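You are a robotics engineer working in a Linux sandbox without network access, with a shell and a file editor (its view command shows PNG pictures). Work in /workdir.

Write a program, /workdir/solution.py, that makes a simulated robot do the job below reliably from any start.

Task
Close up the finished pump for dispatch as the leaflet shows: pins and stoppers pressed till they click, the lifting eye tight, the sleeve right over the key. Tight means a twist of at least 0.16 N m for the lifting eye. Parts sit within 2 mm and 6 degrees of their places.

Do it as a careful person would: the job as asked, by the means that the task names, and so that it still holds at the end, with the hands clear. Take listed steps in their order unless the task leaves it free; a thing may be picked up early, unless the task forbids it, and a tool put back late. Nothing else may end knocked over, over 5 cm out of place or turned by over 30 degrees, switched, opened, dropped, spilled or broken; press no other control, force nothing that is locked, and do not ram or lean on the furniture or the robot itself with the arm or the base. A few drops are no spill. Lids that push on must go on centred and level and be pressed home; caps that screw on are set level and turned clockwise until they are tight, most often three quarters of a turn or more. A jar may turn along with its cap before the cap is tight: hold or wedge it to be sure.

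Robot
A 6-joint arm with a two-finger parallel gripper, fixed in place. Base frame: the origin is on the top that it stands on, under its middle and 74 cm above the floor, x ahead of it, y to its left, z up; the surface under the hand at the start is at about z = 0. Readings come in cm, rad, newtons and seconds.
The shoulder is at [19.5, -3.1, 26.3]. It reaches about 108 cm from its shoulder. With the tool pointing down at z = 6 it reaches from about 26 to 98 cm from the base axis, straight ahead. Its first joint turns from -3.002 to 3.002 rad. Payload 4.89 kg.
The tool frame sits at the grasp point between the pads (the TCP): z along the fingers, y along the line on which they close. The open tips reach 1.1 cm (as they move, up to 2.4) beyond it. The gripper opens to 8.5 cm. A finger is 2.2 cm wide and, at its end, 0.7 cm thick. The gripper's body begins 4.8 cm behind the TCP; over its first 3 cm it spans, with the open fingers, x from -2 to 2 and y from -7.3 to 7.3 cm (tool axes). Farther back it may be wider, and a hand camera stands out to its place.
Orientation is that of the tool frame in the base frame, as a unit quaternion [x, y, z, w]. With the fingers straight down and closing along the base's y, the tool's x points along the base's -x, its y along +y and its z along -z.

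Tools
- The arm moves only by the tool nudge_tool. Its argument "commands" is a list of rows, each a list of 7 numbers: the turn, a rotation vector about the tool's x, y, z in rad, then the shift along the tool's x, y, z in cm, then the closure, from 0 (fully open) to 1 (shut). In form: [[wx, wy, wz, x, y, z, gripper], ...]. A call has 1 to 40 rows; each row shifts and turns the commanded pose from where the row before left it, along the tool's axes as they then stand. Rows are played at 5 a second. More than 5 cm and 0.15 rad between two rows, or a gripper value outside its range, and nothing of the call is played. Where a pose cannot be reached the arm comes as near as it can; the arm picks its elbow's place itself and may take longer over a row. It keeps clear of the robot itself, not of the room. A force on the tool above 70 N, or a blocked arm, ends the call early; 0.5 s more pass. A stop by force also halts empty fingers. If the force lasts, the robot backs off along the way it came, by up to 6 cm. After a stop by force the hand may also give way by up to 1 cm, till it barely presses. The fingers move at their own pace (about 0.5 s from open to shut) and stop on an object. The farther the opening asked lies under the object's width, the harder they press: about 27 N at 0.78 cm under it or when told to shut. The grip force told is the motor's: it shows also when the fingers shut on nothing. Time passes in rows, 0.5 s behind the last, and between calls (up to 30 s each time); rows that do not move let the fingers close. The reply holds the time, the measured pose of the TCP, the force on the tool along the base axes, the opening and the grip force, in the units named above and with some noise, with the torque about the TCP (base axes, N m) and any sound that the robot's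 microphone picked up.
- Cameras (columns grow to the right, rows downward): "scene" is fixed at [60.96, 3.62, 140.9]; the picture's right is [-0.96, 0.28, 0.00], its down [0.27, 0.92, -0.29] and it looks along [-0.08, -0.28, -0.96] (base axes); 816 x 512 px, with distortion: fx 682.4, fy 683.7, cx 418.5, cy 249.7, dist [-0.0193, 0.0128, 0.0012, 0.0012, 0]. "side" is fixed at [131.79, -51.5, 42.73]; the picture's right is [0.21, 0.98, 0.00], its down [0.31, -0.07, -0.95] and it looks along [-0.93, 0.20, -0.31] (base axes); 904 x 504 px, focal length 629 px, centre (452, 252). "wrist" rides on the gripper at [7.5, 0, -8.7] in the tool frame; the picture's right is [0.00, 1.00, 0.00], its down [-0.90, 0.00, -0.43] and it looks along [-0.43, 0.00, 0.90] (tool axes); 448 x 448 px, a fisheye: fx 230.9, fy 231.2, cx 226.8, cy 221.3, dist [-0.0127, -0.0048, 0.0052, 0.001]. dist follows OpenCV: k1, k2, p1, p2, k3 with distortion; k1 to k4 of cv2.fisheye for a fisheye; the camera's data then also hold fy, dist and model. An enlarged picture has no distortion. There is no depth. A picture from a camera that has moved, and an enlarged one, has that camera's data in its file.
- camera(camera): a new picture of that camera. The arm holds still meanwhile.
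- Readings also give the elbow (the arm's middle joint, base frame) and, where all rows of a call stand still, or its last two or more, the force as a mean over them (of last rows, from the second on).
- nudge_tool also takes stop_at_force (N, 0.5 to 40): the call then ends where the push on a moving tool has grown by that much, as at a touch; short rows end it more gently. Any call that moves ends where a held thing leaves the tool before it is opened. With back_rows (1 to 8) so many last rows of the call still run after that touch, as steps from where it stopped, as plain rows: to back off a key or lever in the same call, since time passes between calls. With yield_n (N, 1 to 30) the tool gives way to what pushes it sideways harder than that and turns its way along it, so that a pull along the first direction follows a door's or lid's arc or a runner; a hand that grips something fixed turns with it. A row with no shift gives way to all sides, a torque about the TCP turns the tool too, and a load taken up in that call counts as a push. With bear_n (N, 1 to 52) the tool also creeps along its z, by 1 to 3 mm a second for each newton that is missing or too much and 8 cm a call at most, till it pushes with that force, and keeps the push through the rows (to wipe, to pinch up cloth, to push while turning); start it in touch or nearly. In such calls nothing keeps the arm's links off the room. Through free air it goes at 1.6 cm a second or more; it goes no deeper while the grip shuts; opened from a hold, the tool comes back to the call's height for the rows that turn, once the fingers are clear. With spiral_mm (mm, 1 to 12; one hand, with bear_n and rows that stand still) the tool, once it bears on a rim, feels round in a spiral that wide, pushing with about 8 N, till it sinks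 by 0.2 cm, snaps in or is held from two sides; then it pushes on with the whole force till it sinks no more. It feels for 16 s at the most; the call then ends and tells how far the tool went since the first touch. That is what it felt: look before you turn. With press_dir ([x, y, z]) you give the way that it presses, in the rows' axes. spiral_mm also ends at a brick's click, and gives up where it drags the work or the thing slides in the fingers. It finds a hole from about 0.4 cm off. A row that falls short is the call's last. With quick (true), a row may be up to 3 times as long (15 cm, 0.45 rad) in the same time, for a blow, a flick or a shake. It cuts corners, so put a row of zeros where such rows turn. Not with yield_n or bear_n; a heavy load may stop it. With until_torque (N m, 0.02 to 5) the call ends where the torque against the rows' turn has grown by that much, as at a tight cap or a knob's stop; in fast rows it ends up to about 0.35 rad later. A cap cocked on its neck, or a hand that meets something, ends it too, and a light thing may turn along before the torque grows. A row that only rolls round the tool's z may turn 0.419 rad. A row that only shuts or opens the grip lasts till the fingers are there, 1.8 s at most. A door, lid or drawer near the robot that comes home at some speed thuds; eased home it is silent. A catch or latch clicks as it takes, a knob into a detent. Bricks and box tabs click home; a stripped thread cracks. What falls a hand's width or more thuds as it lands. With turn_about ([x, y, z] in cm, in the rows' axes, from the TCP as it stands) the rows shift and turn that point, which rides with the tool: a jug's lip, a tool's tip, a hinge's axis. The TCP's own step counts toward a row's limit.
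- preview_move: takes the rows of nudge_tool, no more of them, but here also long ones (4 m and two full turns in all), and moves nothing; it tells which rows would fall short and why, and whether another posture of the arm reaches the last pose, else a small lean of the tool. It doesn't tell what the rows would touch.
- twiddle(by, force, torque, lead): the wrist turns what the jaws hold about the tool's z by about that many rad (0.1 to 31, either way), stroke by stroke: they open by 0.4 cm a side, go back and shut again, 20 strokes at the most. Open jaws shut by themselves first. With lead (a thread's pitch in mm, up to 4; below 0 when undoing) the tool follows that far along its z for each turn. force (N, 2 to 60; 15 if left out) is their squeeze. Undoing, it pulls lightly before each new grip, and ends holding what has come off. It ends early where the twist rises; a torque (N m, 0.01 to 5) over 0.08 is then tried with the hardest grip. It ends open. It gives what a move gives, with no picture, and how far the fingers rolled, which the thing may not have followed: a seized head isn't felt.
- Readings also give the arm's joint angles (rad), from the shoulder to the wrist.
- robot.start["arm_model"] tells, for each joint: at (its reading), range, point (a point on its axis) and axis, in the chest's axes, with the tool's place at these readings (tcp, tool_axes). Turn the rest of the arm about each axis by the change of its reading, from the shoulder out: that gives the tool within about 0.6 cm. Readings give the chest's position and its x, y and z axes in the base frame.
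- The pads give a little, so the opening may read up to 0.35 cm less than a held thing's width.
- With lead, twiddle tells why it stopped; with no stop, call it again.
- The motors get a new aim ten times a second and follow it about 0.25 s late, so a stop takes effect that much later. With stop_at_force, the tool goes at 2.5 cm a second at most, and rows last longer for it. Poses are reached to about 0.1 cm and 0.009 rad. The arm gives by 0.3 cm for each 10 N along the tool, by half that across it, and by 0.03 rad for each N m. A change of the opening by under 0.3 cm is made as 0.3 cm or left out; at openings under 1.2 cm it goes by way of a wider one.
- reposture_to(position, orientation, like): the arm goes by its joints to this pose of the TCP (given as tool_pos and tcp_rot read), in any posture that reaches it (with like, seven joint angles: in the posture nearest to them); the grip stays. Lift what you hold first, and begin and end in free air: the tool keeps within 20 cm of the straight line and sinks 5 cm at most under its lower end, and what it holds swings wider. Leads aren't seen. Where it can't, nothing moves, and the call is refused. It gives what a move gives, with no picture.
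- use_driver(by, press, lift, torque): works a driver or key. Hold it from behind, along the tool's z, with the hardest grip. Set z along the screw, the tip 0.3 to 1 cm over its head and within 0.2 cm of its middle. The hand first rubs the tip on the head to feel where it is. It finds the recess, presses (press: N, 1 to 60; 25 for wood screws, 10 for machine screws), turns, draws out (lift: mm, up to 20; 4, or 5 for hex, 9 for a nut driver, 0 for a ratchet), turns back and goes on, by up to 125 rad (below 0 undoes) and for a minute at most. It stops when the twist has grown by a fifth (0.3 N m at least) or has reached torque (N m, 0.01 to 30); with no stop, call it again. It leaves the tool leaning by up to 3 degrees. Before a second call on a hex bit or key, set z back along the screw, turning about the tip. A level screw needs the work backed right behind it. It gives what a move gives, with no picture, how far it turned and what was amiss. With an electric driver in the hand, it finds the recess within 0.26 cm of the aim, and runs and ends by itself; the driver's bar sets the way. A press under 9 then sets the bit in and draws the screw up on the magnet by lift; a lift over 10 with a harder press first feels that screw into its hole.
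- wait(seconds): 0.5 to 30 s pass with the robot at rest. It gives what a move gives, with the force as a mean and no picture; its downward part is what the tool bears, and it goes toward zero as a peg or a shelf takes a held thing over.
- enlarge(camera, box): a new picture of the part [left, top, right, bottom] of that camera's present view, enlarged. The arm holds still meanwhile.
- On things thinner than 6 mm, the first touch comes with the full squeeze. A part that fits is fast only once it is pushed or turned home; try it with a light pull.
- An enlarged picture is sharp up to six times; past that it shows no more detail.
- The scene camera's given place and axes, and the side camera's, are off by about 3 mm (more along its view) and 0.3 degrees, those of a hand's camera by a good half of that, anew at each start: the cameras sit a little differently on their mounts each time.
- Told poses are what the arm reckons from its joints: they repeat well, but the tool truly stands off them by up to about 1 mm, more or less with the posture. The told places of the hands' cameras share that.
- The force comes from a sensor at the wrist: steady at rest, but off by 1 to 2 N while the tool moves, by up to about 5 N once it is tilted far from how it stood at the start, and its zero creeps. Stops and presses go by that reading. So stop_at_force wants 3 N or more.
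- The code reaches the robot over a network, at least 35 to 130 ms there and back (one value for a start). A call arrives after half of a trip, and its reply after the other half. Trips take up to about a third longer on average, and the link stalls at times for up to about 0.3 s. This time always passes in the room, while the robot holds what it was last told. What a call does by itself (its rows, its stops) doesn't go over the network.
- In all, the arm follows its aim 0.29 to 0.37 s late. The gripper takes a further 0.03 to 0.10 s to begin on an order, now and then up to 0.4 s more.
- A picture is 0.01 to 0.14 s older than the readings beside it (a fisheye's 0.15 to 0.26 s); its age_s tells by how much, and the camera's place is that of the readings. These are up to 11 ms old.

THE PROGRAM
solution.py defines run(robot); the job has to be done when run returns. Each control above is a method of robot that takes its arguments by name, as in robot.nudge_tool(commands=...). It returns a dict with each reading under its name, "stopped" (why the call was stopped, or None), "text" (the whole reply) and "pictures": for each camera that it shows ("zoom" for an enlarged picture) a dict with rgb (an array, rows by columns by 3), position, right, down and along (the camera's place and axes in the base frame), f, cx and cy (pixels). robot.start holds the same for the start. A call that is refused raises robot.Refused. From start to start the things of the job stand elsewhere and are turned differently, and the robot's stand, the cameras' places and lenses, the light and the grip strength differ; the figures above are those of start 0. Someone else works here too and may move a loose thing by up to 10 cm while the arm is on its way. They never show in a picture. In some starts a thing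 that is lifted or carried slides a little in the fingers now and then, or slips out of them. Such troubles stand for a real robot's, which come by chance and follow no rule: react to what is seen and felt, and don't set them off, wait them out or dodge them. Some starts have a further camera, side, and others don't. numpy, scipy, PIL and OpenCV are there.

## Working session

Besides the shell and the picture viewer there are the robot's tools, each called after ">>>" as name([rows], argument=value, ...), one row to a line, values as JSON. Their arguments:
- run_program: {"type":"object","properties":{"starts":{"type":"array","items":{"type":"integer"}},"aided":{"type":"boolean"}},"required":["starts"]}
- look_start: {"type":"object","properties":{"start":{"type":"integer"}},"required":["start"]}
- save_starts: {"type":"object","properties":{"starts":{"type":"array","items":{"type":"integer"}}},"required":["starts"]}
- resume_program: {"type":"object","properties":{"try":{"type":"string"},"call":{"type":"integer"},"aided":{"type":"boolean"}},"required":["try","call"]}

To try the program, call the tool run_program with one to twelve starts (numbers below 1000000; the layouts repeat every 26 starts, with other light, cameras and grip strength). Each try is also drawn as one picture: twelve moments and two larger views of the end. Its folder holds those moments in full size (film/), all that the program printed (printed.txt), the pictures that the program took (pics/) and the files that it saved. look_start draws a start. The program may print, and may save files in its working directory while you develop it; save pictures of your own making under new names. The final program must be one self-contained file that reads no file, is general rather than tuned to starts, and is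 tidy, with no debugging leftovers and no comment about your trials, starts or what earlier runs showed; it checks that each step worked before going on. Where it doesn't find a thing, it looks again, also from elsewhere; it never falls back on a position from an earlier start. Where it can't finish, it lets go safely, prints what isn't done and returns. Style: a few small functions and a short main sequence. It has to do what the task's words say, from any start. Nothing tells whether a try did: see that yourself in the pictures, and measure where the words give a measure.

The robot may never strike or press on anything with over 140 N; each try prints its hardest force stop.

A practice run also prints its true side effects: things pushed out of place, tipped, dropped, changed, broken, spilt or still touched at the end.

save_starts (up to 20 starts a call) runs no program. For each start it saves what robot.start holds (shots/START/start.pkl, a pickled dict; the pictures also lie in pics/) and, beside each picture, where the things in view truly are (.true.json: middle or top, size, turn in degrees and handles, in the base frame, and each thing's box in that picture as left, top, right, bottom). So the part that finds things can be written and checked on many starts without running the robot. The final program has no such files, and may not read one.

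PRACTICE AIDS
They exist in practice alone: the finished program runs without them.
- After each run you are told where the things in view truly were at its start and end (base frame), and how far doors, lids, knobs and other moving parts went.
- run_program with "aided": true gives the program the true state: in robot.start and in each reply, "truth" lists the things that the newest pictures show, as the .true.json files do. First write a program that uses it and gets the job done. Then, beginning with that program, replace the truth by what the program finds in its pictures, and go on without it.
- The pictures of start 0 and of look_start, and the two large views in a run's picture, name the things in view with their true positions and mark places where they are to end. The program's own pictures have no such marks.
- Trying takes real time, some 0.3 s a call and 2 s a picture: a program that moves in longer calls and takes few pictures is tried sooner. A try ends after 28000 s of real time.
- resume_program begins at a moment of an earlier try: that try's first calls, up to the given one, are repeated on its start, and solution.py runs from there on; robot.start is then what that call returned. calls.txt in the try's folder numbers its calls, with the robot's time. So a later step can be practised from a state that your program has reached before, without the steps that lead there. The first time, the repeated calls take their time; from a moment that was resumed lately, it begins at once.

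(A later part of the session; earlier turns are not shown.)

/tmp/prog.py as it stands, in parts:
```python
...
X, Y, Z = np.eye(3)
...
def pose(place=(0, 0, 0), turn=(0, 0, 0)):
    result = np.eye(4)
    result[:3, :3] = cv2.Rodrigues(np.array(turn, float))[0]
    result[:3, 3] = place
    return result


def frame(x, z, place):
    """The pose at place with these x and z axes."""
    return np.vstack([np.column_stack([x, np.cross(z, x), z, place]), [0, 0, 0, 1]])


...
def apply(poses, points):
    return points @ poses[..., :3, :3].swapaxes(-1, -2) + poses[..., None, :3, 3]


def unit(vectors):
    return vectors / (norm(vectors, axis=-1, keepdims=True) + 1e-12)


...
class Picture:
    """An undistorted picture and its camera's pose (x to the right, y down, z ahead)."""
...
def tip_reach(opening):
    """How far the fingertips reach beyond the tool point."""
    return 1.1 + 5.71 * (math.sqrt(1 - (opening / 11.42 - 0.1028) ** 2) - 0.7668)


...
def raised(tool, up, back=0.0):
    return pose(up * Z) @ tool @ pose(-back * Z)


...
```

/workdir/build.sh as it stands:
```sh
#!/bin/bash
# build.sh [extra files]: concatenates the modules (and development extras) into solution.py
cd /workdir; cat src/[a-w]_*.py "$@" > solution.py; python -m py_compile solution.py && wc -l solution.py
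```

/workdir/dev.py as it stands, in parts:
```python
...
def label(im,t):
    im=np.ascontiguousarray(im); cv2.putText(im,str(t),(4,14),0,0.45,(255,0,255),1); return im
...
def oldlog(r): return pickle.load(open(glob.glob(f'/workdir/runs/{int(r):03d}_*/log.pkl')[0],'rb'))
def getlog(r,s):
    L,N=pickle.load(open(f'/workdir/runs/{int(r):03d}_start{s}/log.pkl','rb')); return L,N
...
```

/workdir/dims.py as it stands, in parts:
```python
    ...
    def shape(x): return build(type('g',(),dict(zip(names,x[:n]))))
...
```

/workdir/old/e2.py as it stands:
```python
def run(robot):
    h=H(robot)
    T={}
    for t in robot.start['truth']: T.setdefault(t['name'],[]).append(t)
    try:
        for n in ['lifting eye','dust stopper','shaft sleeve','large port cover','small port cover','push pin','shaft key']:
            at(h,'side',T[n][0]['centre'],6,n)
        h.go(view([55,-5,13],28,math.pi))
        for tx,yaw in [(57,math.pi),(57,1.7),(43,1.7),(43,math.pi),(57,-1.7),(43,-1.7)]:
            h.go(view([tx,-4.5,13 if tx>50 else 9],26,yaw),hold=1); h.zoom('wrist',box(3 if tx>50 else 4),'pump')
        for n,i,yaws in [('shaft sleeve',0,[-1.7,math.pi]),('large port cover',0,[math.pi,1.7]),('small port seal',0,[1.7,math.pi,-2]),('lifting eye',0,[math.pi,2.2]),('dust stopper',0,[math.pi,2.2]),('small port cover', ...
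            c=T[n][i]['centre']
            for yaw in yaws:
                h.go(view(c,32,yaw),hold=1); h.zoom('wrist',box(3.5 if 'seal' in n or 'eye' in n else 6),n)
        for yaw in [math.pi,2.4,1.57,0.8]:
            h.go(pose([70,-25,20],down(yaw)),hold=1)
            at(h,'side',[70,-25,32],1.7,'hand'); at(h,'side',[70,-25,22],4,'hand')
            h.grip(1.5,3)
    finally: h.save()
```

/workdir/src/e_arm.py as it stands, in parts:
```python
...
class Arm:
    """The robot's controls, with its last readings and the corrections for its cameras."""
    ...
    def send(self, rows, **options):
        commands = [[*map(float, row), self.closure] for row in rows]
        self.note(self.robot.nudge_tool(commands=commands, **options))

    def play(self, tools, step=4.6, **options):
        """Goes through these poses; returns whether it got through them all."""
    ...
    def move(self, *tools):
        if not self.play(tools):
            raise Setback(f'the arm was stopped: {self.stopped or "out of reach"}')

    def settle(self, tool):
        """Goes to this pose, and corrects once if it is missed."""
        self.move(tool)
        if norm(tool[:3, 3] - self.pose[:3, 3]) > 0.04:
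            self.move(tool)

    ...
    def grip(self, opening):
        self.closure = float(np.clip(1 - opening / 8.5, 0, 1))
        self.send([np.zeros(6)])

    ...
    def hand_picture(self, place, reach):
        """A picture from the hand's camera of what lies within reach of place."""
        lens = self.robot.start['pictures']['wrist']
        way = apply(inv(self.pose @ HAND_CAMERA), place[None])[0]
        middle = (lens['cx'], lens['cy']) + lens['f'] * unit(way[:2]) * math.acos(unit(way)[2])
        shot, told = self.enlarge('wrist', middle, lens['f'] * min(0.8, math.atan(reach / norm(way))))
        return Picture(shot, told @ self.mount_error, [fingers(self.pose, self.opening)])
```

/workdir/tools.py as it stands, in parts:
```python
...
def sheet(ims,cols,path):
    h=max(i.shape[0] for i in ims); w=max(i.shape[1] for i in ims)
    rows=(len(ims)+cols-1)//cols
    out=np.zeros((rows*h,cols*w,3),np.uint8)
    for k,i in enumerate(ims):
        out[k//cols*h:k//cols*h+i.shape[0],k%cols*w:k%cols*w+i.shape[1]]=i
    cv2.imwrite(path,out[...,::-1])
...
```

```bash
cd /workdir; cat x/log.py; echo ------; cat x/e2.py; echo ------; cat dev.py; echo -----; cat vw.py; echo ----; cat cl.py; ls runs
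```

```text
import pickle, time, traceback
class Logged:
    def __init__(s, robot):
        s._r, s.start, s.Refused, s.log, s.t = robot, robot.start, robot.Refused, [('start', {}, s.pack(robot.start))], 0
    def pack(s, reply):
        out = {k: v for k, v in reply.items() if k != 'pictures'}; out['pictures'] = {}
        for k, p in (reply.get('pictures') or {}).items():
            out['pictures'][k] = {**{a: b for a, b in p.items() if a != 'rgb'}, 'png': cv2.imencode('.png', p['rgb'], [cv2.IMWRITE_PNG_COMPRESSION, 1])[1]}
        return out
    def __getattr__(s, name):
        def call(**kw):
            reply = getattr(s._r, name)(**kw); s.log.append((name, kw, s.pack(reply))); return reply
        return call
NOTES = []
def note(*a, **k):
    NOTES.append((len(ROBOT.log) - 1, a, k)); print(f'[{len(ROBOT.log) - 1}]', *[np.round(x, 3) if isinstance(x, (float, np.ndarray)) else x for x in a])
def plain(x):
    if isinstance(x, Thing): return ('thing', x.name, x.pose)
    if isinstance(x, (list, tuple)): return [plain(y) for y in x]
    if isinstance(x, dict): return {k: plain(v) for k, v in x.items()}
    return x
_run = run
def run(robot):
    global ROBOT
    np.set_printoptions(precision=3, suppress=True, linewidth=200)
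    ROBOT = Logged(robot); t0 = time.process_time()
    try:
        _run(ROBOT)
    except Exception:
        print(traceback.format_exc())
    finally:
        pickle.dump((ROBOT.log, plain(NOTES)), open('log.pkl', 'wb')); print('calls', len(ROBOT.log), 'cpu', round(time.process_time() - t0))
------


def run(robot):
    arm = Arm(robot)
    def say(t): r = robot.log[-1][2]; print(t, r['tool_pos'], r['ft_force'], r['gripper_width'], r['gripper_force'], bool(arm.stopped))
    R = arm.pose.copy(); R[:3, :3] = frame(unit(R[:3, 0] * (1, 1, 0)), -Z, 0 * Z)[:3, :3]
    def at(x, y, z): T = R.copy(); T[:3, 3] = x, y, z; return T
    for under, sq in ((0.3, 0.8), (0.3, 0.4), (0.15, 0.6), (0.15, 0.35), (0, 0.5), (0, 0.3), (-0.08, 0.3)):
        w = 4.8 - sq; T = at(46.24, -15.4, 1.4 - under + tip_reach(w))
        arm.grip(5.7); arm.move(raised(T, 1)); arm.settle(T); arm.grip(w); arm.send([np.zeros(6)] * 2); say(f'under {under} sq {sq}')
        arm.move(raised(T, 2)); arm.move(raised(T, 5), raised(T, 2)); say('   lifted')
        arm.settle(raised(T, 0.03)); arm.grip(5.7)
    arm.move(raised(T, 20))
    for w in (0, 2.3, 4.0):
        arm.grip(w); T = at(62.15, -4.5 + 3.6 * (w == 0), 13.2 + tip_reach(w))
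        if w == 2.3: T = at(62.15, -4.5 - 3.6, 13.2 + tip_reach(w))
        arm.move(raised(T, 5)); arm.settle(raised(T, 0.5)); print('touch', w, arm.opening, arm.feel(raised(T, -0.6), 4, 0.03) - 0.6); say(''); arm.move(raised(T, 5))
------
"""offline helpers: loads the program's modules into one namespace"""
import glob,pickle,json,sys,time
_src=''.join(open(f).read() for f in sorted(glob.glob('/workdir/src/[a-w]_*.py')))
open('/tmp/prog.py','w').write(_src)
exec(compile(_src,'/tmp/prog.py','exec'))
from tools import load,truth,sheet
np.set_printoptions(precision=3,suppress=True,linewidth=170)
def campose(s): return frame(s['right'],s['along'],s['position'])
def undist(s):
    s=dict(s)
    if 'dist' in s:
        K=np.array([[s['f'],0,s['cx']-.5],[0,s['fy'],s['cy']-.5],[0,0,1]]); K2=K.copy(); K2[1,1]=s['f']
        s['rgb']=cv2.undistort(s['rgb'],K,np.array(s['dist']),None,K2)
    return s
def pic(s,mount=np.eye(4)): return Picture(undist(s),campose(s)@mount)
def draw(p,things,screens=(),k=1,box=None):
    im=cv2.resize(p.rgb.astype(np.uint8),None,fx=k,fy=k,interpolation=cv2.INTER_CUBIC)
    for t in things:
        for m in p.project(outline([t],p,[s for s in screens if s is not t]).mean(1)):
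            if np.all(np.abs(m)<5000): cv2.circle(im,tuple(int(v) for v in np.round((m*k-0.5)*16)),12,(0,255,0),-1,cv2.LINE_AA,4)
    if box is not None:
        c=(p.project(things[0].centre)*k).astype(int); im=cv2.getRectSubPix(im,(box,box),(float(c[0]),float(c[1])))
    return im
def label(im,t):
    im=np.ascontiguousarray(im); cv2.putText(im,str(t),(4,14),0,0.45,(255,0,255),1); return im
def thing(n,T): return Thing(n,SHAPES[n],T)
def xyyaw(T): return np.r_[T[:3,3],math.degrees(math.atan2(T[1,0],T[0,0]))]
def oldlog(r): return pickle.load(open(glob.glob(f'/workdir/runs/{int(r):03d}_*/log.pkl')[0],'rb'))
def getlog(r,s):
    L,N=pickle.load(open(f'/workdir/runs/{int(r):03d}_start{s}/log.pkl','rb')); return L,N
def shot_of(entry,key='zoom'):
    s=dict(entry[2]['pictures'][key]); s['rgb']=cv2.imdecode(s.pop('png'),1); return s
def tpose(r): return pose(r['tool_pos'],Rotation.from_quat(r['tcp_rot']).as_rotvec())
def unplain(x):
    if isinstance(x,(list,tuple)) and len(x)==3 and isinstance(x[0],str) and x[0]=='thing': return Thing(x[1],SHAPES.get(x[1]),x[2])
    if isinstance(x,(list,tuple)): return [unplain(y) for y in x]
    if isinstance(x,dict): return {k:unplain(v) for k,v in x.items()}
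    return x
def note(*a,**k): pass
-----
"""vw.py RUN START 'tags or call numbers' [cols] [size] : overlays of the logged pictures -> v/a.png"""
from dev import *
def pictures(r,s):
    L,N=getlog(r,s); N=unplain(N); M=E=pose()
    for i,a,k in N:
        if 'mount' in k: M,E=k['mount'],k['scene']
        if 'thing' in k and L[i][0]=='enlarge':
            sh=shot_of(L[i]); wrist=L[i][1]['camera']=='wrist'
            p=Picture(sh,campose(sh)@M if wrist else E@campose(sh),[fingers(k['tool'],k['w'])] if 'tool' in k else [])
            yield i,a,k,p
if __name__=='__main__':
    want=sys.argv[3].split(','); size=int(sys.argv[5]) if len(sys.argv)>5 else 448; ims=[]
    for s in sys.argv[2].split(','):
      for i,a,k,p in pictures(sys.argv[1],s):
        if any(w==str(i) or (not w.isdigit() and ' '.join(str(x) for x in a[:2]).startswith(w)) for w in want):
            T=[k['thing']]+([thing('pump',k['pump'])] if 'pump' in k else []); kk=size/min(p.size)
            im=draw(p,T,T,k=kk); x=(im.shape[1]-size)//2; ims.append(label(im[:size,x:x+size],f'{s}:{i} {a[0]} {a[1] if isinstance(a[1],str) else ""} {[round(float(x),2) for x in a if isinstance(x,float)][:1]}'))
    sheet(ims,int(sys.argv[4]) if len(sys.argv)>4 else 4,'v/a.png')
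----
"""cl.py RUN START from to : the calls"""
from dev import *
L,N=getlog(sys.argv[1],sys.argv[2])
for i in range(int(sys.argv[3]),min(len(L),int(sys.argv[4])+1)):
    n,kw,r=L[i]
    if n=='nudge_tool':
        ex=[l[:110] for l in r['text'].split('\n') if not l.startswith(('t:','tool_pos','tcp_rot','ft_force','mean force','torque','gripper_','joint','elbow','chest','stops so'))]
        print(i,f"t{r['t']:.0f}",len(kw['commands']),{k:v for k,v in kw.items() if k!='commands'},r['tool_pos'],'F',r['ft_force'],'M',r['torque'],'w',r['gripper_width'],r['gripper_force'],ex)
    else: print(i,n)
003_start0
004_start0
005_start22
006_start7
007_start7
008_start7
009_start22
010_start22
011_start0
011_start10
012_start0
012_start1
012_start11
012_start15
012_start22
012_start24
012_start4
013_start7
014_start7
```

View /workdir/runs/014_start7/film.png

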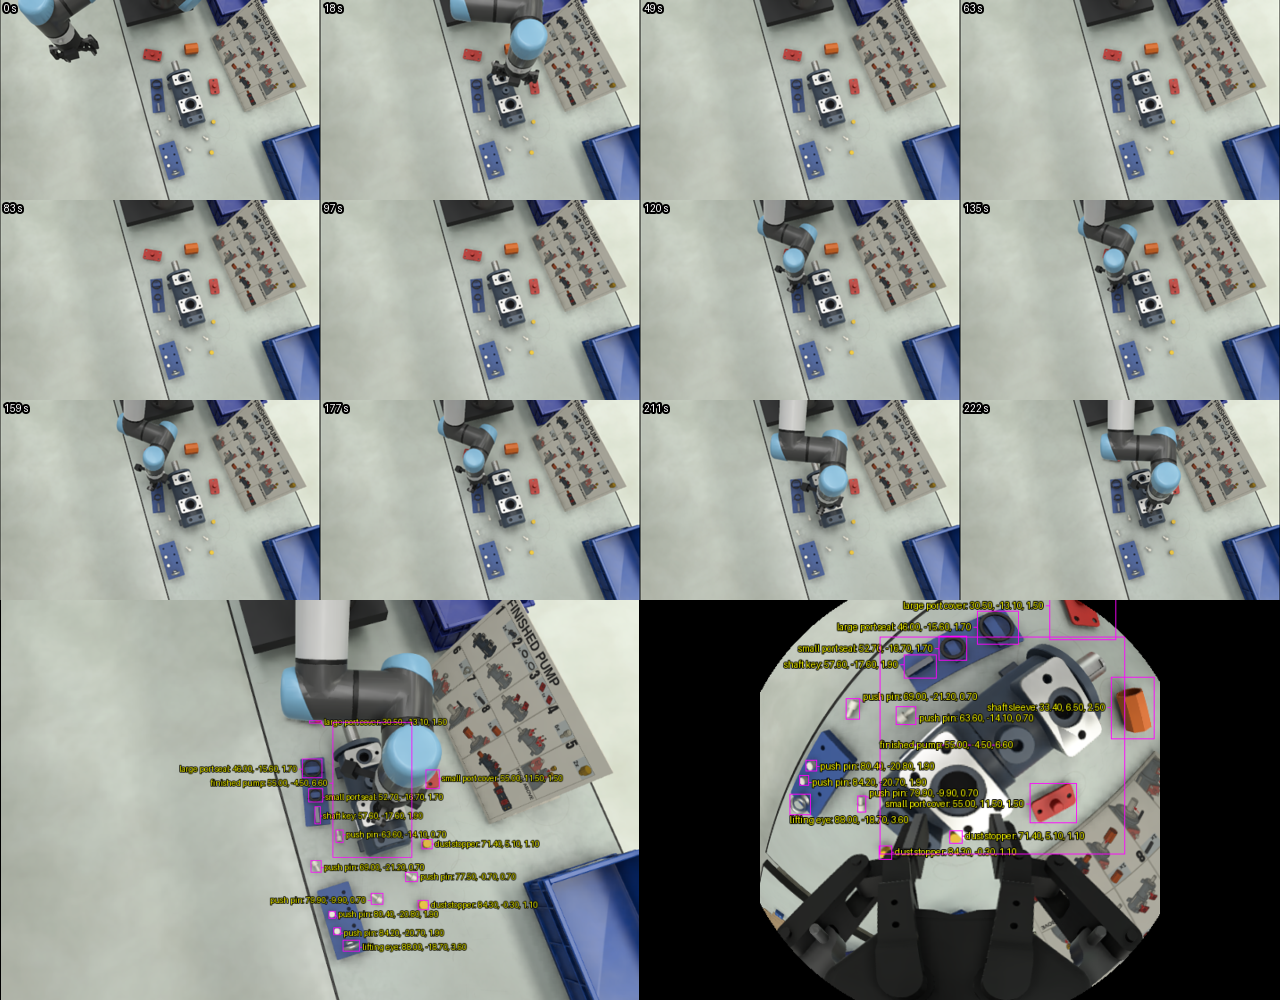

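```bash
cd /workdir; cat runs/014_start7/printed.txt; ls runs/014_start7 runs/013_start7; cat runs/013_start7/calls.txt | head -70; python cl.py 13 7 40 75
```

```text
under 0.3 sq 0.8 [46.28, -15.48, 3.37] [0.3, -0.4, 0.1] 4.03 0.8 False
   lifted [46.18, -15.44, 5.45] [0.2, -0.6, 0.4] 4.0 0.0 False
under 0.3 sq 0.4 [46.25, -15.43, 3.3] [-0.2, -0.2, 0.0] 4.47 1.1 False
   lifted [46.25, -15.4, 5.27] [-0.1, -0.8, 0.7] 4.44 0.2 False
under 0.15 sq 0.6 [46.22, -15.38, 3.48] [-0.3, -0.9, 1.3] 4.32 1.2 False
   lifted [46.21, -15.4, 5.48] [0.3, 0.2, 0.6] 4.23 0.1 False
under 0.15 sq 0.35 [46.23, -15.41, 3.46] [0.0, 0.0, 1.7] 4.47 0.9 False
   lifted [46.22, -15.4, 5.43] [0.0, -0.4, 0.8] 4.47 0.0 False
under 0 sq 0.5 [46.23, -15.41, 3.62] [0.1, -0.5, 0.1] 4.32 1.9 False
   lifted [46.27, -15.42, 5.62] [-0.3, -0.8, 0.5] 4.29 0.0 False
under 0 sq 0.3 [46.27, -15.32, 3.55] [-0.4, -0.7, 0.5] 4.55 0.8 False
   lifted [46.15, -15.38, 5.59] [0.3, -0.5, 0.6] 4.47 0.1 False
under -0.08 sq 0.3 [46.24, -15.4, 3.66] [0.4, -0.2, 0.5] 4.55 1.0 False
   lifted [46.2, -15.37, 5.62] [0.2, -0.6, 1.4] 4.47 0.1 False
touch 0 0.0 0.010213745561415077
 [62.16, -0.84, 15.61] [-0.4, 0.0, 1.4] 0.0 24.3 True
touch 2.3 2.29 0.05067880593104079
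 [62.19, -8.17, 15.65] [-0.1, -0.4, 1.4] 2.29 0.0 True
touch 4.0 4.0 0.037838898764030904
 [62.11, -4.54, 15.49] [-0.4, 0.0, 1.3] 4.0 0.0 True
calls 90 cpu 0
runs/013_start7:
calls.txt
film
film.png
log.pkl
pics
printed.txt
solution.py

runs/014_start7:
calls.txt
film
film.png
log.pkl
printed.txt
solution.py
1 0.2 s enlarge
2 10.2 s nudge_tool
3 10.3 s enlarge
4 17.5 s nudge_tool
5 17.6 s enlarge
6 22.2 s nudge_tool
7 22.3 s enlarge
8 30.1 s nudge_tool
9 30.4 s enlarge
10 33.7 s nudge_tool
11 33.8 s enlarge
12 38.6 s nudge_tool
13 38.7 s enlarge
14 42.6 s nudge_tool
15 42.9 s enlarge
16 48.6 s nudge_tool
17 48.7 s enlarge
18 57.6 s enlarge
19 63.1 s enlarge
20 65.2 s enlarge
21 67.4 s enlarge
22 69.7 s enlarge
23 70.2 s enlarge
24 72.8 s enlarge
25 73.2 s enlarge
26 73.6 s enlarge
27 74.0 s enlarge
28 74.3 s enlarge
29 74.8 s enlarge
30 75.1 s enlarge
31 77.7 s enlarge
32 78.0 s enlarge
33 78.7 s enlarge
34 83.3 s enlarge
35 83.7 s enlarge
36 84.1 s enlarge
37 84.6 s enlarge
38 91.3 s enlarge
39 91.7 s enlarge
40 92.8 s enlarge
41 96.6 s enlarge
42 98.9 s nudge_tool
43 105.9 s nudge_tool
44 106.0 s enlarge
45 107.5 s nudge_tool
46 108.6 s nudge_tool
47 111.5 s nudge_tool
48 112.6 s nudge_tool
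49 113.7 s nudge_tool
50 119.7 s nudge_tool
51 119.8 s enlarge
52 121.3 s nudge_tool
53 122.4 s nudge_tool
54 123.5 s nudge_tool
55 124.6 s nudge_tool
56 126.1 s nudge_tool
57 126.3 s enlarge
58 128.3 s nudge_tool
59 131.7 s nudge_tool
60 131.8 s enlarge
61 133.2 s nudge_tool
62 134.3 s nudge_tool
63 137.0 s nudge_tool
64 138.1 s nudge_tool
65 139.2 s nudge_tool
66 142.2 s nudge_tool
67 142.3 s enlarge
40 enlarge
41 enlarge
42 t99 1 {} [10.96, 50.64, 47.58] F [0.1, -0.4, 0.0] M [0.07, 0.02, -0.01] w 5.71 0.0 []
43 t106 31 {} [46.09, -15.31, 10.34] F [0.3, -0.4, 0.4] M [0.05, 0.05, 0.01] w 5.71 0.1 []
44 enlarge
45 t108 3 {} [46.21, -15.5, 5.37] F [0.1, -0.5, 0.3] M [0.06, 0.02, 0.01] w 5.71 0.0 []
46 t109 2 {} [46.22, -15.4, 5.35] F [0.0, -0.5, 0.5] M [0.08, 0.0, 0.01] w 5.71 0.0 []
47 t112 11 {'stop_at_force': 5} [46.18, -15.42, 3.58] F [0.0, -0.7, 0.5] M [0.1, 0.01, 0.0] w 5.71 0.2 []
48 t113 1 {} [46.18, -15.42, 3.59] F [0.0, -0.5, 0.6] M [0.08, 0.02, 0.0] w 4.12 1.3 []
49 t114 2 {} [46.15, -15.39, 7.04] F [-0.4, -0.2, 0.1] M [0.04, -0.05, 0.0] w 4.0 0.0 []
50 t120 26 {} [62.23, -4.51, 17.3] F [0.1, -0.5, 0.0] M [0.08, 0.01, 0.0] w 4.0 0.0 []
51 enlarge
52 t121 3 {} [62.21, -4.93, 15.8] F [0.1, 0.1, 1.1] M [-0.04, 0.02, 0.0] w 4.0 0.0 []
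53 t122 2 {} [62.16, -4.99, 15.72] F [0.1, 0.1, 0.9] M [-0.01, 0.01, -0.01] w 4.0 0.1 []
54 t124 2 {'stop_at_force': 4} [62.18, -5.0, 15.68] F [-0.1, -0.3, 1.1] M [0.02, -0.01, -0.01] w 4.0 0.0 ['stopped in row 2: the force on the tool changed by as much as was asked; the commanded pose now lies on the ro']
55 t125 1 {} [62.17, -4.99, 15.67] F [-0.2, -0.2, 0.6] M [0.03, -0.02, 0.0] w 5.71 0.1 []
56 t126 4 {} [62.12, -5.67, 22.66] F [-0.1, -0.1, 0.1] M [0.02, -0.02, -0.02] w 5.71 0.0 []
57 enlarge
58 t128 1 {} [62.13, -5.66, 22.64] F [-0.3, -0.4, 0.2] M [0.06, -0.04, -0.02] w 4.32 0.0 []
59 t132 13 {} [53.2, -17.28, 10.8] F [-0.1, 0.4, 0.2] M [-0.07, -0.02, 0.01] w 4.32 0.1 []
60 enlarge
61 t133 3 {} [52.67, -16.8, 5.67] F [-0.3, -0.7, 0.9] M [0.08, -0.06, -0.02] w 4.32 0.1 []
62 t134 2 {} [52.82, -16.73, 5.68] F [0.0, -0.6, -0.1] M [0.09, -0.01, -0.02] w 4.32 0.0 []
63 t137 10 {'stop_at_force': 5} [52.49, -16.6, 4.0] F [0.1, -0.3, 0.3] M [0.02, 0.01, 0.0] w 4.32 0.1 []
64 t138 1 {} [52.5, -16.65, 4.01] F [-0.9, -1.1, 3.7] M [-0.06, 0.01, -0.02] w 2.67 2.2 []
65 t139 2 {} [52.49, -16.64, 7.46] F [-0.2, 0.2, -0.4] M [-0.03, -0.02, -0.01] w 2.61 0.0 []
66 t142 11 {} [50.13, -4.5, 17.83] F [0.4, -0.6, -0.2] M [0.08, 0.06, -0.02] w 2.61 0.0 []
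67 enlarge
```

```bash
cd /workdir; ls old; cat > /tmp/a.py <<'E'
import sys; sys.path.insert(0,'/workdir')
from dev import *
L=oldlog(8)
print(type(L), len(L))
for e in L[:3]:
    print(type(e), (e.keys() if isinstance(e,dict) else [type(x) for x in e]))
E
python /tmp/a.py; tail -60 runs/008_start7/solution.py; head -50 runs/008_start7/printed.txt
```

```text
cam22.pkl
core0.py
e1.py
e2.py
e3.py
e4.py
e5.py
e6.py
kin0.py
m1.py
m2.py
m3.py
m4.py
m5.py
m6.py
m7.py
<class 'list'> 40
<class 'dict'> dict_keys(['position', 'right', 'down', 'along', 'f', 'cx', 'cy', 'age_s', 'rgb', 'T', 'tag', 'w'])
<class 'dict'> dict_keys(['position', 'right', 'down', 'along', 'f', 'cx', 'cy', 'age_s', 'rgb', 'T', 'tag', 'w'])
<class 'dict'> dict_keys(['position', 'right', 'down', 'along', 'f', 'cx', 'cy', 'age_s', 'rgb', 'T', 'tag', 'w'])
CAM=np.array([7.5,0,-8.7]); ALONG=np.array([-0.43,0,0.9028])
def view(target,dist,yaw,tilt=0.):
    R=down(yaw,tilt); return pose(np.array(target)-R@(CAM+ALONG*dist),R)
def box(z): h=224/z; return [226.8-h,221.3-h,226.8+h,221.3+h]
def proj(p,P):
    d=np.asarray(P,float)-p['position']; z=d@p['along']; x=d@p['right']/z; y=d@p['down']/z
    if p.get('model')=='fisheye':
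        r=np.hypot(x,y)+1e-9; s=np.arctan(r)/r; x,y=x*s,y*s
    return np.stack([p['cx']+p['f']*x,p['cy']+p['f']*y],-1)
def at(h,cam,P,z,tag=''):
    p=dict(h.r.start['pictures'][cam])
    if cam=='wrist':
        R=h.T[:3,:3]; p.update(position=h.T[:3,3]+R@CAM,along=R@ALONG,right=R[:,1],down=R@[-.9028,0,-.43])
    u,v=proj(p,P); H_,W_=p['rgb'].shape[:2]
    u=np.clip(u,W_/2/z,W_-W_/2/z); v=np.clip(v,H_/2/z,H_-H_/2/z)
    return h.zoom(cam,[u-W_/2/z,v-H_/2/z,u+W_/2/z,v+H_/2/z],tag)
def tip(w): return 1.1+5.71*(math.sqrt(1-(w/11.42-0.1028)**2)-0.7668)
def up(T,d): T=T.copy(); T[2,3]+=d; return T
def say(h,tag):
    r=h.last; extra=[l for l in r['text'].split('\n') if not l.startswith(('t:','tool_pos','tcp_rot','ft_force','mean force','torque','gripper_','joint','elbow','chest','stops so'))]
    print(tag,r['tool_pos'],'F',r.get('mean force',r['ft_force']),'M',r['torque'],'w',r['gripper_width'],r['gripper_force'],extra)
def run(robot):
    h=H(robot)
    T={}
    for t in robot.start['truth']: T.setdefault(t['name'],[]).append(t)
    PX,PY=55,-4.5
    def pic(tag,z=3): 
        at(h,'wrist',h.T[:3,3]+2*h.T[:3,2],z,tag); at(h,'side',h.T[:3,3]+2*h.T[:3,2],6,tag)
    def over(G,zt=24): h.go(up(h.C,max(0,zt-h.T[2,3])),up(G,zt-G[2,3]),up(G,2),hold=1); h.settle(up(G,2)); h.go(G,step=1,hold=1)
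    def push(tag,n,lim,d=0.2,dirn=(0,0,-1)):
        for k in range(n):
            G=h.C.copy(); G[:3,3]+=d*np.array(dirn); h.go(G,step=0.2,hold=3); say(h,tag)
            if -np.dot(h.last['mean force'],dirn)>lim: break
    try:
        for n,d,px in [('large port seal',4.7,7.15),('small port seal',3.4,-4.85)]:
            c=T[n][0]['centre']; h.grip(d+.5)
            over(pose([c[0],c[1],1.1+tip(d)],down(math.pi/2-0.19))); say(h,n)
            for sq in (0.4,0.8):
                h.grip(d-sq,3); say(h,'light')
            pic(n)
            h.go(up(h.C,3),hold=1); say(h,'lifted'); pic(n)
            over(pose([PX+px,PY,13.3+tip(d)],down(math.pi))); say(h,'at port'); pic(n)
            h.grip(d+0.8,2); say(h,'open'); h.go(up(h.C,3),hold=1); pic(n)
        c=T['dust stopper'][0]['centre']; h.grip(3)
        over(pose([c[0],c[1],1.1+tip(2)],down(math.pi))); h.grip(0,2); say(h,'stopper')
        over(pose([PX+13.55,PY-2.1,13.3+1.1+tip(2)],down(math.pi/2))); pic('stopper',4)
        push('stopper',10,25); pic('stopper',4); h.grip(3,2)
        c=T['lifting eye'][0]['centre']
        over(pose([c[0],c[1],3.3+tip(1)],down(math.pi/2)),20); h.grip(0,2); say(h,'eye'); h.go(up(h.C,4),hold=1); pic('eye')
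        over(pose([PX+.75,PY,13.2+1.5+1.1+tip(1)],down(math.pi/2))); pic('eye')
        push('eye',10,6); pic('eye')
        for k in range(3):
            h.take(robot.twiddle(by=12,force=15,torque=0.25,lead=1.5)); say(h,'twiddle'); h.C=h.T.copy(); print(h.last['tcp_rot'],h.last['joint angles']); pic('eye')
            if 'twist' in h.last['text']: break
        h.grip(2.4,2); c=T['shaft key'][0]['centre']
        over(pose([c[0],c[1],1.85+tip(1)],down(math.pi-.19)),26); h.grip(0,2); say(h,'key'); h.go(up(h.C,3),hold=1); pic('key')
        over(pose([PX-13.25,PY,7.7+.6+tip(1)],down(math.pi)),26); pic('key')
        push('key',5,8,0.15); pic('key'); h.grip(2,2); h.go(up(h.C,3),hold=1); pic('key')
        h.grip(0,2); h.go(pose([PX-13.25,PY,8.6+tip(0)],down(math.pi))); push('keytop',8,8,0.15)
    finally: h.save()
large port seal [46.52, -15.13, 4.44] F [-0.4, 11.3, 34.8] M [1.77, -0.53, 0.12] w 5.25 0.1 []
light [46.51, -15.16, 4.47] F [-0.82, 10.96, 34.11] M [1.79, -0.58, 0.25] w 4.32 0.1 []
light [46.51, -15.16, 4.47] F [-0.92, 11.5, 35.76] M [1.88, -0.6, 0.24] w 3.92 0.1 []
lifted [46.29, -15.44, 6.26] F [0.1, -0.4, 0.2] M [0.07, 0.01, 0.0] w 3.92 0.0 []
at port [62.1, -4.54, 15.48] F [-0.6, 0.0, 2.5] M [0.03, 0.06, -0.01] w 3.92 0.1 []
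open [62.1, -4.55, 15.48] F [-0.09, -0.3, 0.74] M [0.04, 0.02, 0.0] w 5.51 0.1 []
small port seal [52.61, -16.63, 3.41] F [-0.8, -0.8, 1.5] M [0.11, 0.01, -0.01] w 3.92 0.1 []
light [52.61, -16.63, 3.43] F [-0.48, -0.63, 1.55] M [0.05, -0.03, 0.02] w 3.04 0.4 []
light [52.63, -16.63, 3.49] F [-0.72, -0.37, 1.81] M [0.07, -0.01, 0.01] w 2.52 2.0 []
lifted [52.63, -16.62, 6.43] F [-0.2, -0.5, -0.7] M [0.07, -0.03, 0.0] w 2.52 1.1 []
at port [50.23, -4.39, 15.63] F [-0.4, -0.1, 0.5] M [0.01, -0.06, 0.01] w 2.52 1.9 []
open [50.23, -4.4, 15.63] F [-0.41, -0.2, 0.44] M [0.03, -0.08, 0.01] w 4.21 0.0 []
stopper [71.54, 5.25, 3.85] F [5.11, 4.45, 8.15] M [-0.5, 0.29, 0.2] w 2.0 29.6 []
stopper [68.59, -6.59, 16.96] F [-2.18, -2.85, 7.91] M [0.05, 0.1, 0.02] w 2.0 30.2 []
stopper [68.58, -6.72, 16.85] F [-3.17, -2.63, 10.32] M [0.04, 0.07, 0.02] w 2.0 29.6 []
stopper [68.58, -6.72, 16.84] F [-5.27, -4.39, 15.02] M [-0.05, 0.13, 0.02] w 2.0 29.9 []
stopper [68.57, -6.7, 16.16] F [-2.91, -4.84, 6.59] M [0.0, 0.25, 0.01] w 2.0 29.7 ['heard: snap']
stopper [68.58, -6.71, 16.15] F [-1.99, -2.87, 7.87] M [0.04, 0.26, 0.03] w 2.0 29.7 []
stopper [68.58, -6.71, 16.15] F [-3.47, -2.31, 12.49] M [0.1, 0.33, -0.01] w 2.0 30.6 []
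stopper [68.58, -6.7, 16.14] F [-5.99, -4.37, 17.12] M [0.04, 0.31, -0.03] w 2.0 29.6 []
stopper [68.59, -6.72, 16.14] F [-6.64, -1.71, 21.48] M [0.11, 0.32, -0.01] w 2.0 30.1 []
stopper [68.59, -6.71, 16.13] F [-9.01, -3.53, 26.1] M [0.08, 0.31, 0.01] w 2.0 30.0 []
eye [88.01, -18.67, 5.69] F [0.23, -0.52, 0.75] M [0.09, 0.04, 0.01] w 0.87 30.1 []
eye [55.74, -4.53, 18.04] F [0.2, -0.79, -0.36] M [0.1, 0.07, 0.01] w 0.87 29.6 []
eye [55.74, -4.51, 17.76] F [2.71, 0.66, 0.11] M [0.08, -0.06, 0.01] w 0.87 29.4 []
eye [55.77, -4.49, 17.71] F [1.98, 0.95, 2.05] M [0.05, -0.01, 0.03] w 0.87 29.6 []
eye [55.77, -4.49, 17.71] F [3.59, 3.21, 8.06] M [0.05, -0.01, 0.03] w 0.87 30.0 []
twiddle [55.79, -4.56, 17.65] F [-0.05, -0.7, 0.35] M [0.1, -0.01, 0.01] w 1.57 0.1 ['fingers rolled: 8.831', 'strokes: 5']
[0.463, 0.886, 0.004, -0.007] [-0.368, 0.213, 0.0, 2.079, 2.278, 1.562, 0.597]
twiddle [55.8, -4.56, 17.5] F [-0.14, -0.76, 0.2] M [0.11, 0.0, 0.01] w 1.57 0.0 ['fingers rolled: 12.008', 'strokes: 6']
[0.196, 0.981, 0.004, -0.005] [-0.367, 0.215, 0.0, 2.082, 2.288, 1.564, 0.028]
twiddle [55.81, -4.58, 17.31] F [-0.44, -0.09, 0.19] M [0.01, -0.07, 0.01] w 1.57 0.0 ['fingers rolled: 12.008', 'strokes: 5']
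[0.996, 0.086, 0.003, -0.006] [-0.37, 0.215, 0.0, 2.093, 2.306, 1.557, 2.599]
key [57.48, -17.59, 4.23] F [0.16, -0.38, 0.82] M [0.03, 0.02, 0.02] w 0.99 30.1 []
key [41.73, -4.59, 10.61] F [0.43, -0.26, 3.32] M [0.08, 0.12, 0.01] w 0.99 30.0 []
key [41.74, -4.6, 10.6] F [0.08, 0.03, 7.05] M [0.08, 0.18, 0.0] w 0.99 29.6 []
key [41.78, -4.62, 10.53] F [-0.01, 0.61, 8.74] M [0.0, 0.24, 0.01] w 0.99 29.8 []
keytop [41.75, -4.49, 11.01] F [-0.91, -0.11, 5.8] M [0.1, 0.04, 0.01] w 0.0 19.7 []
keytop [41.75, -4.49, 11.01] F [-2.0, 0.51, 9.59] M [0.13, 0.1, 0.0] w 0.0 20.0 []
```

```bash
cd /workdir; python vw.py 13 7 'hover,line,inspect' 3 448; ls runs/013_start7/pics | tail -12
```

```text
052_zoom.json
052_zoom.png
057_zoom.json
057_zoom.png
066_zoom.json
066_zoom.png
073_zoom.json
073_zoom.png
076_zoom.json
076_zoom.png
085_zoom.json
085_zoom.png
```

View /workdir/v/a.png

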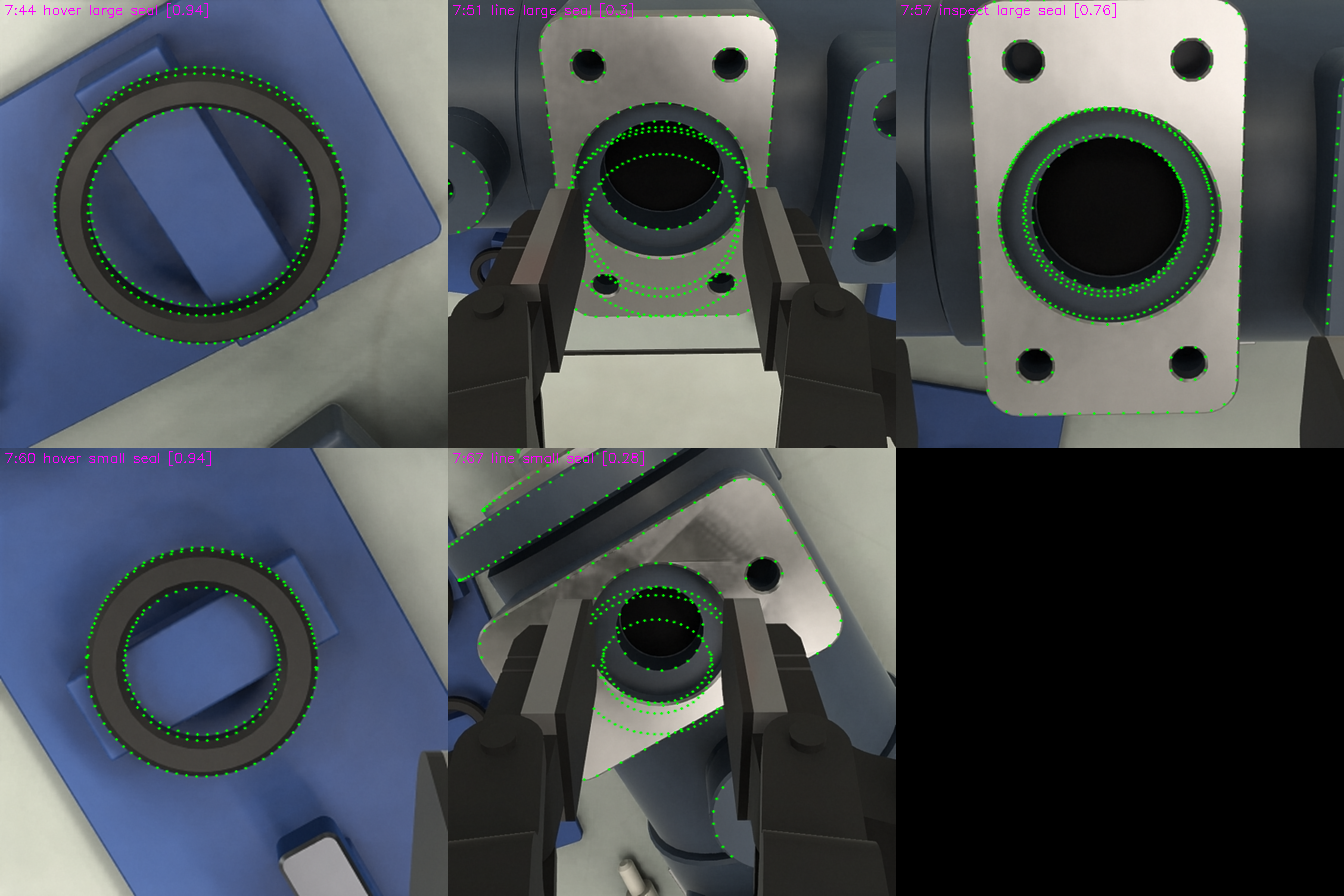

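```bash
cd /workdir; cat > /tmp/a.py <<'E'
import sys; sys.path.insert(0,'/workdir')
from dev import *
L=oldlog(8)
ims=[]
for i,e in enumerate(L[:16]):
    if i>=8:
        im=e['rgb']; h=im.shape[0]; x=(im.shape[1]-h)//2
        ims.append(label(cv2.resize(im[:,x:x+h],(400,400)),f"{i} {e['tag']} {e['w']}"))
sheet(ims,4,'v/a.png')
E
python /tmp/a.py
```

```text
(no output)
```

View /workdir/v/a.png

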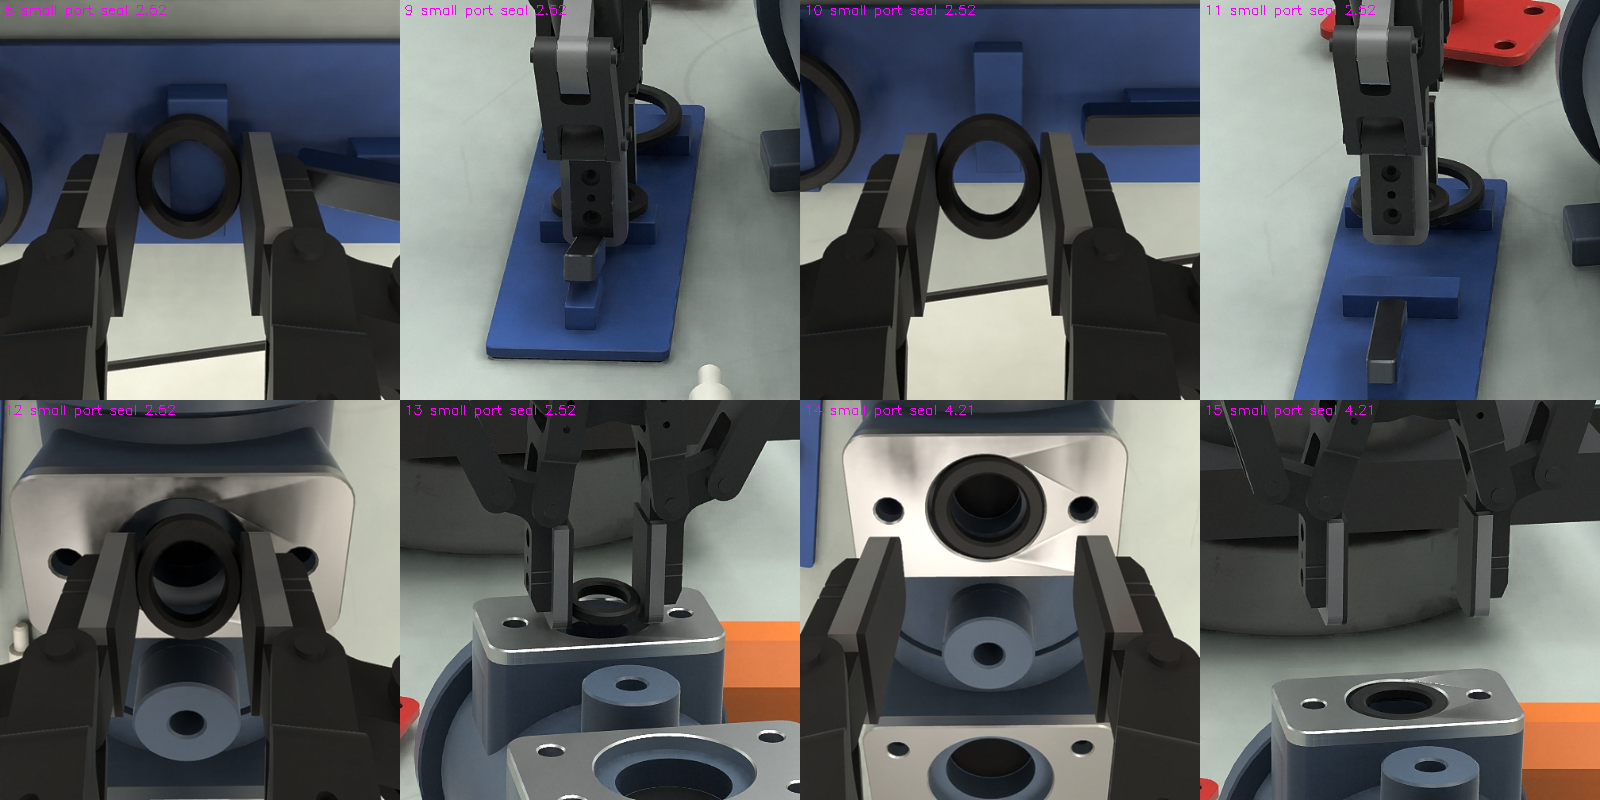

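```bash
cd /workdir; cat > x/e3.py <<'E'


def run(robot):
    arm = Arm(robot)
    def say(t): r = [e for e in robot.log if e[0] == 'nudge_tool'][-1][2]; print(len(robot.log), t, r['tool_pos'], r['ft_force'], r['gripper_width'], r['gripper_force'], arm.stopped)
    def side(p, reach):
        lens = robot.start['pictures'].get('side')
        whole = Picture(dict(rgb=np.zeros((504, 904, 3)), f=629, cx=452, cy=252), SIDE)
    R = arm.pose.copy(); R[:3, :3] = frame(unit(R[:3, 0] * (1, 1, 0)), -Z, 0 * Z)[:3, :3]
    def at(x, y, z): T = R.copy(); T[:3, 3] = x, y, z; return T
    def pic(): arm.hand_picture(apply(arm.pose, 1.5 * Z[None])[0], 4.5)
    for under, sq in ((0.3, 0.8), (0.3, 1.3), (0.3, 2.0), (0.6, 0.8), (0.6, 1.3)):
        w = 4.8 - sq; T = at(46.24, -15.4, 1.4 - under + tip_reach(w))
        arm.grip(5.7); arm.move(raised(T, 1)); arm.settle(T); arm.grip(w); say('shut'); arm.send([np.zeros(6)] * 5); say(f'under {under} sq {sq}'); pic()
        arm.play([raised(T, 0.6)], 0.1); say('   slow'); pic()
        arm.move(raised(T, 2)); arm.move(raised(T, 5), raised(T, 2)); say('   lifted'); pic()
        arm.settle(raised(T, 0.03)); arm.grip(5.7)
    arm.move(raised(T, 10))
E
sed -i '/def side/,+2d' x/e3.py; ./build.sh x/e3.py x/log.py; grep -n "hand_picture" -A8 src/e_arm.py | head -20; python - <<'E'
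import sys; sys.path.insert(0,'/workdir')
from dev import *
L,N=getlog(14,7); print(L[0][2].keys(), L[0][2]['pictures'].keys())
E
```

```text
1394 solution.py
79:    def hand_picture(self, place, reach):
80-        """A picture from the hand's camera of what lies within reach of place."""
81-        lens = self.robot.start['pictures']['wrist']
82-        way = apply(inv(self.pose @ HAND_CAMERA), place[None])[0]
83-        middle = (lens['cx'], lens['cy']) + lens['f'] * unit(way[:2]) * math.acos(unit(way)[2])
84-        shot, told = self.enlarge('wrist', middle, lens['f'] * min(0.8, math.atan(reach / norm(way))))
85-        return Picture(shot, told @ self.mount_error, [fingers(self.pose, self.opening)])
dict_keys(['stopped', 'text', 't', 'tool_pos', 'tcp_rot', 'ft_force', 'torque', 'gripper_width', 'gripper_force', 'joint angles', 'elbow', "joints allow a turn about the tool's z of", 'chest position', 'chest axes', 'arm_model', 'pictures']) dict_keys([])
```

```bash
cd /workdir; python - <<'E'
import sys; sys.path.insert(0,'/workdir')
from dev import *
L,N=getlog(13,7); P=L[0][2]['pictures']
out={k:{a:(np.array(b).tolist()) for a,b in p.items() if a!='png'} for k,p in P.items()}
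sh={k:cv2.imdecode(p['png'],1).shape for k,p in P.items()}
s=open('x/e3.py').read()
s=s.replace("    arm = Arm(robot)\n",f"    robot.start['pictures'] = {out!r}\n    for k, sh in {sh!r}.items(): robot.start['pictures'][k]['rgb'] = np.zeros(sh)\n    arm = Arm(robot)\n")
open('x/e3.py','w').write(s)
E
./build.sh x/e3.py x/log.py
```

```text
1396 solution.py
```

>>> resume_program(try="013_start7", call=43)

```text
start 7: the program ran to its end; ended at 175 s after 63 calls; force stops 0; side effects: none; picture: runs/015_start7/film.png
truly, at the start (base frame, cm): large port seal middle [46.3, -15.4, 1.7], turned -11.0 degrees; large port cover middle [30.5, -13.1, 1.5], turned 153.0 degrees; small port seal middle [52.6, -16.6, 1.7], turned -11.0 degrees; small port cover middle [55.0, 11.5, 1.5], turned -101.0 degrees; shaft key middle [57.5, -17.6, 1.9], turned -11.0 degrees; shaft sleeve middle [33.4, 6.5, 2.5], turned -98.0 degrees; push pin middle [63.6, -14.1, 0.7], turned 84.0 degrees; push pin middle [80.4, -20.8, 1.9], turned 1.0 degrees; push pin middle [84.2, -20.7, 1.9], turned 1.0 degrees; push pin middle [79.9, -9.9, 0.7], turned 128.0 degrees; push pin middle [69.0, -21.2, 0.7], turned -75.0 degrees; push pin middle [77.5, -0.7, 0.7], turned 131.0 degrees; dust stopper middle [71.4, 5.1, 1.1], turned 33.0 degrees; dust stopper middle [84.3, -0.3, 1.1], turned 3.0 degrees; lifting eye middle [88.0, -18.7, 3.6], turned 91.0 degrees; seal rest middle [51.4, -16.4, 0.7], turned -11.0 degrees
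truly, at the end (base frame, cm): large port seal middle [46.4, -15.4, 1.7], turned -4.0 degrees; large port cover middle [30.5, -13.1, 1.5], turned 153.0 degrees; small port seal middle [52.5, -17.0, 1.7], turned -13.0 degrees; small port cover middle [55.0, 11.5, 1.5], turned -101.0 degrees; shaft key middle [57.4, -18.0, 1.9], turned -13.0 degrees; shaft sleeve middle [33.4, 6.5, 2.5], turned -98.0 degrees; push pin middle [63.6, -14.1, 0.7], turned 84.0 degrees; push pin middle [80.4, -20.8, 1.9], turned 1.0 degrees; push pin middle [84.2, -20.7, 1.9], turned 1.0 degrees; push pin middle [79.9, -9.9, 0.7], turned 128.0 degrees; push pin middle [69.0, -21.2, 0.7], turned -75.0 degrees; push pin middle [77.5, -0.7, 0.7], turned 131.0 degrees; dust stopper middle [71.4, 5.1, 1.1], turned 33.0 degrees; dust stopper middle [84.3, -0.3, 1.1], turned 3.0 degrees; lifting eye middle [88.0, -18.7, 3.6], turned 91.0 degrees; seal rest middle [51.4, -16.7, 0.7], turned -14.0 degrees
6 shut [46.28, -15.48, 3.38] [0.3, -0.4, -0.2] 4.09 0.7 None
7 under 0.3 sq 0.8 [46.28, -15.48, 3.37] [0.4, -0.3, 0.3] 4.03 0.9 None
9    slow [46.28, -15.37, 3.93] [-0.4, -0.3, 0.8] 4.03 1.4 None
12    lifted [46.22, -15.4, 5.43] [-0.5, -0.2, 0.5] 4.0 0.1 None
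21 shut [46.2, -15.37, 3.49] [0.0, -0.5, 0.6] 3.6 0.5 None
22 under 0.3 sq 1.3 [46.2, -15.37, 3.5] [0.1, -0.5, 0.7] 3.6 1.3 None
24    slow [46.24, -15.47, 3.93] [0.2, -0.4, -0.3] 3.6 0.8 None
27    lifted [46.19, -15.43, 5.44] [0.1, 0.0, 1.2] 3.6 0.4 None
36 shut [46.27, -15.36, 3.53] [-0.4, 0.2, 2.2] 2.99 5.9 None
37 under 0.3 sq 2.0 [46.27, -15.36, 3.53] [-0.5, 0.4, 2.1] 2.99 6.0 None
39    slow [46.25, -15.44, 3.94] [0.3, -0.1, -0.8] 2.87 2.9 stopped in row 6: the held thing left the tool; the commanded pose is now the measured one
42    lifted [46.18, -15.32, 5.52] [0.0, -0.9, 1.0] 2.87 3.1 None
51 shut [46.17, -15.4, 3.13] [0.0, -0.3, 0.5] 4.09 1.5 None
52 under 0.6 sq 0.8 [46.18, -15.4, 3.13] [0.2, -0.3, 0.6] 4.09 1.7 None
54    slow [46.24, -15.41, 3.68] [-0.4, -0.4, 0.3] 4.09 1.2 None
57    lifted [46.25, -15.44, 5.0] [-0.1, -0.1, 0.0] 4.0 0.0 None
Traceback (most recent call last):
  File "solution.py", line 1392, in run
    _run(ROBOT)
    ~~~~^^^^^^^
  File "solution.py", line 1358, in run
    arm.grip(5.7); arm.move(raised(T, 1)); arm.settle(T); arm.grip(w); say('shut'); arm.send([np.zeros(6)] * 5); say(f'under {under} sq {sq}'); pic()
                                           ~~~~~~~~~~^^^
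  File "solution.py", line 675, in settle
    self.move(tool)
    ~~~~~~~~~^^^^^^
  File "solution.py", line 671, in move
    raise Setback(f'the arm was stopped: {self.stopped or "out of reach"}')
<run_path>.Setback: the arm was stopped: stopped in row 2: the held thing left the tool; the commanded pose is now the measured one

calls 64 cpu 0
```

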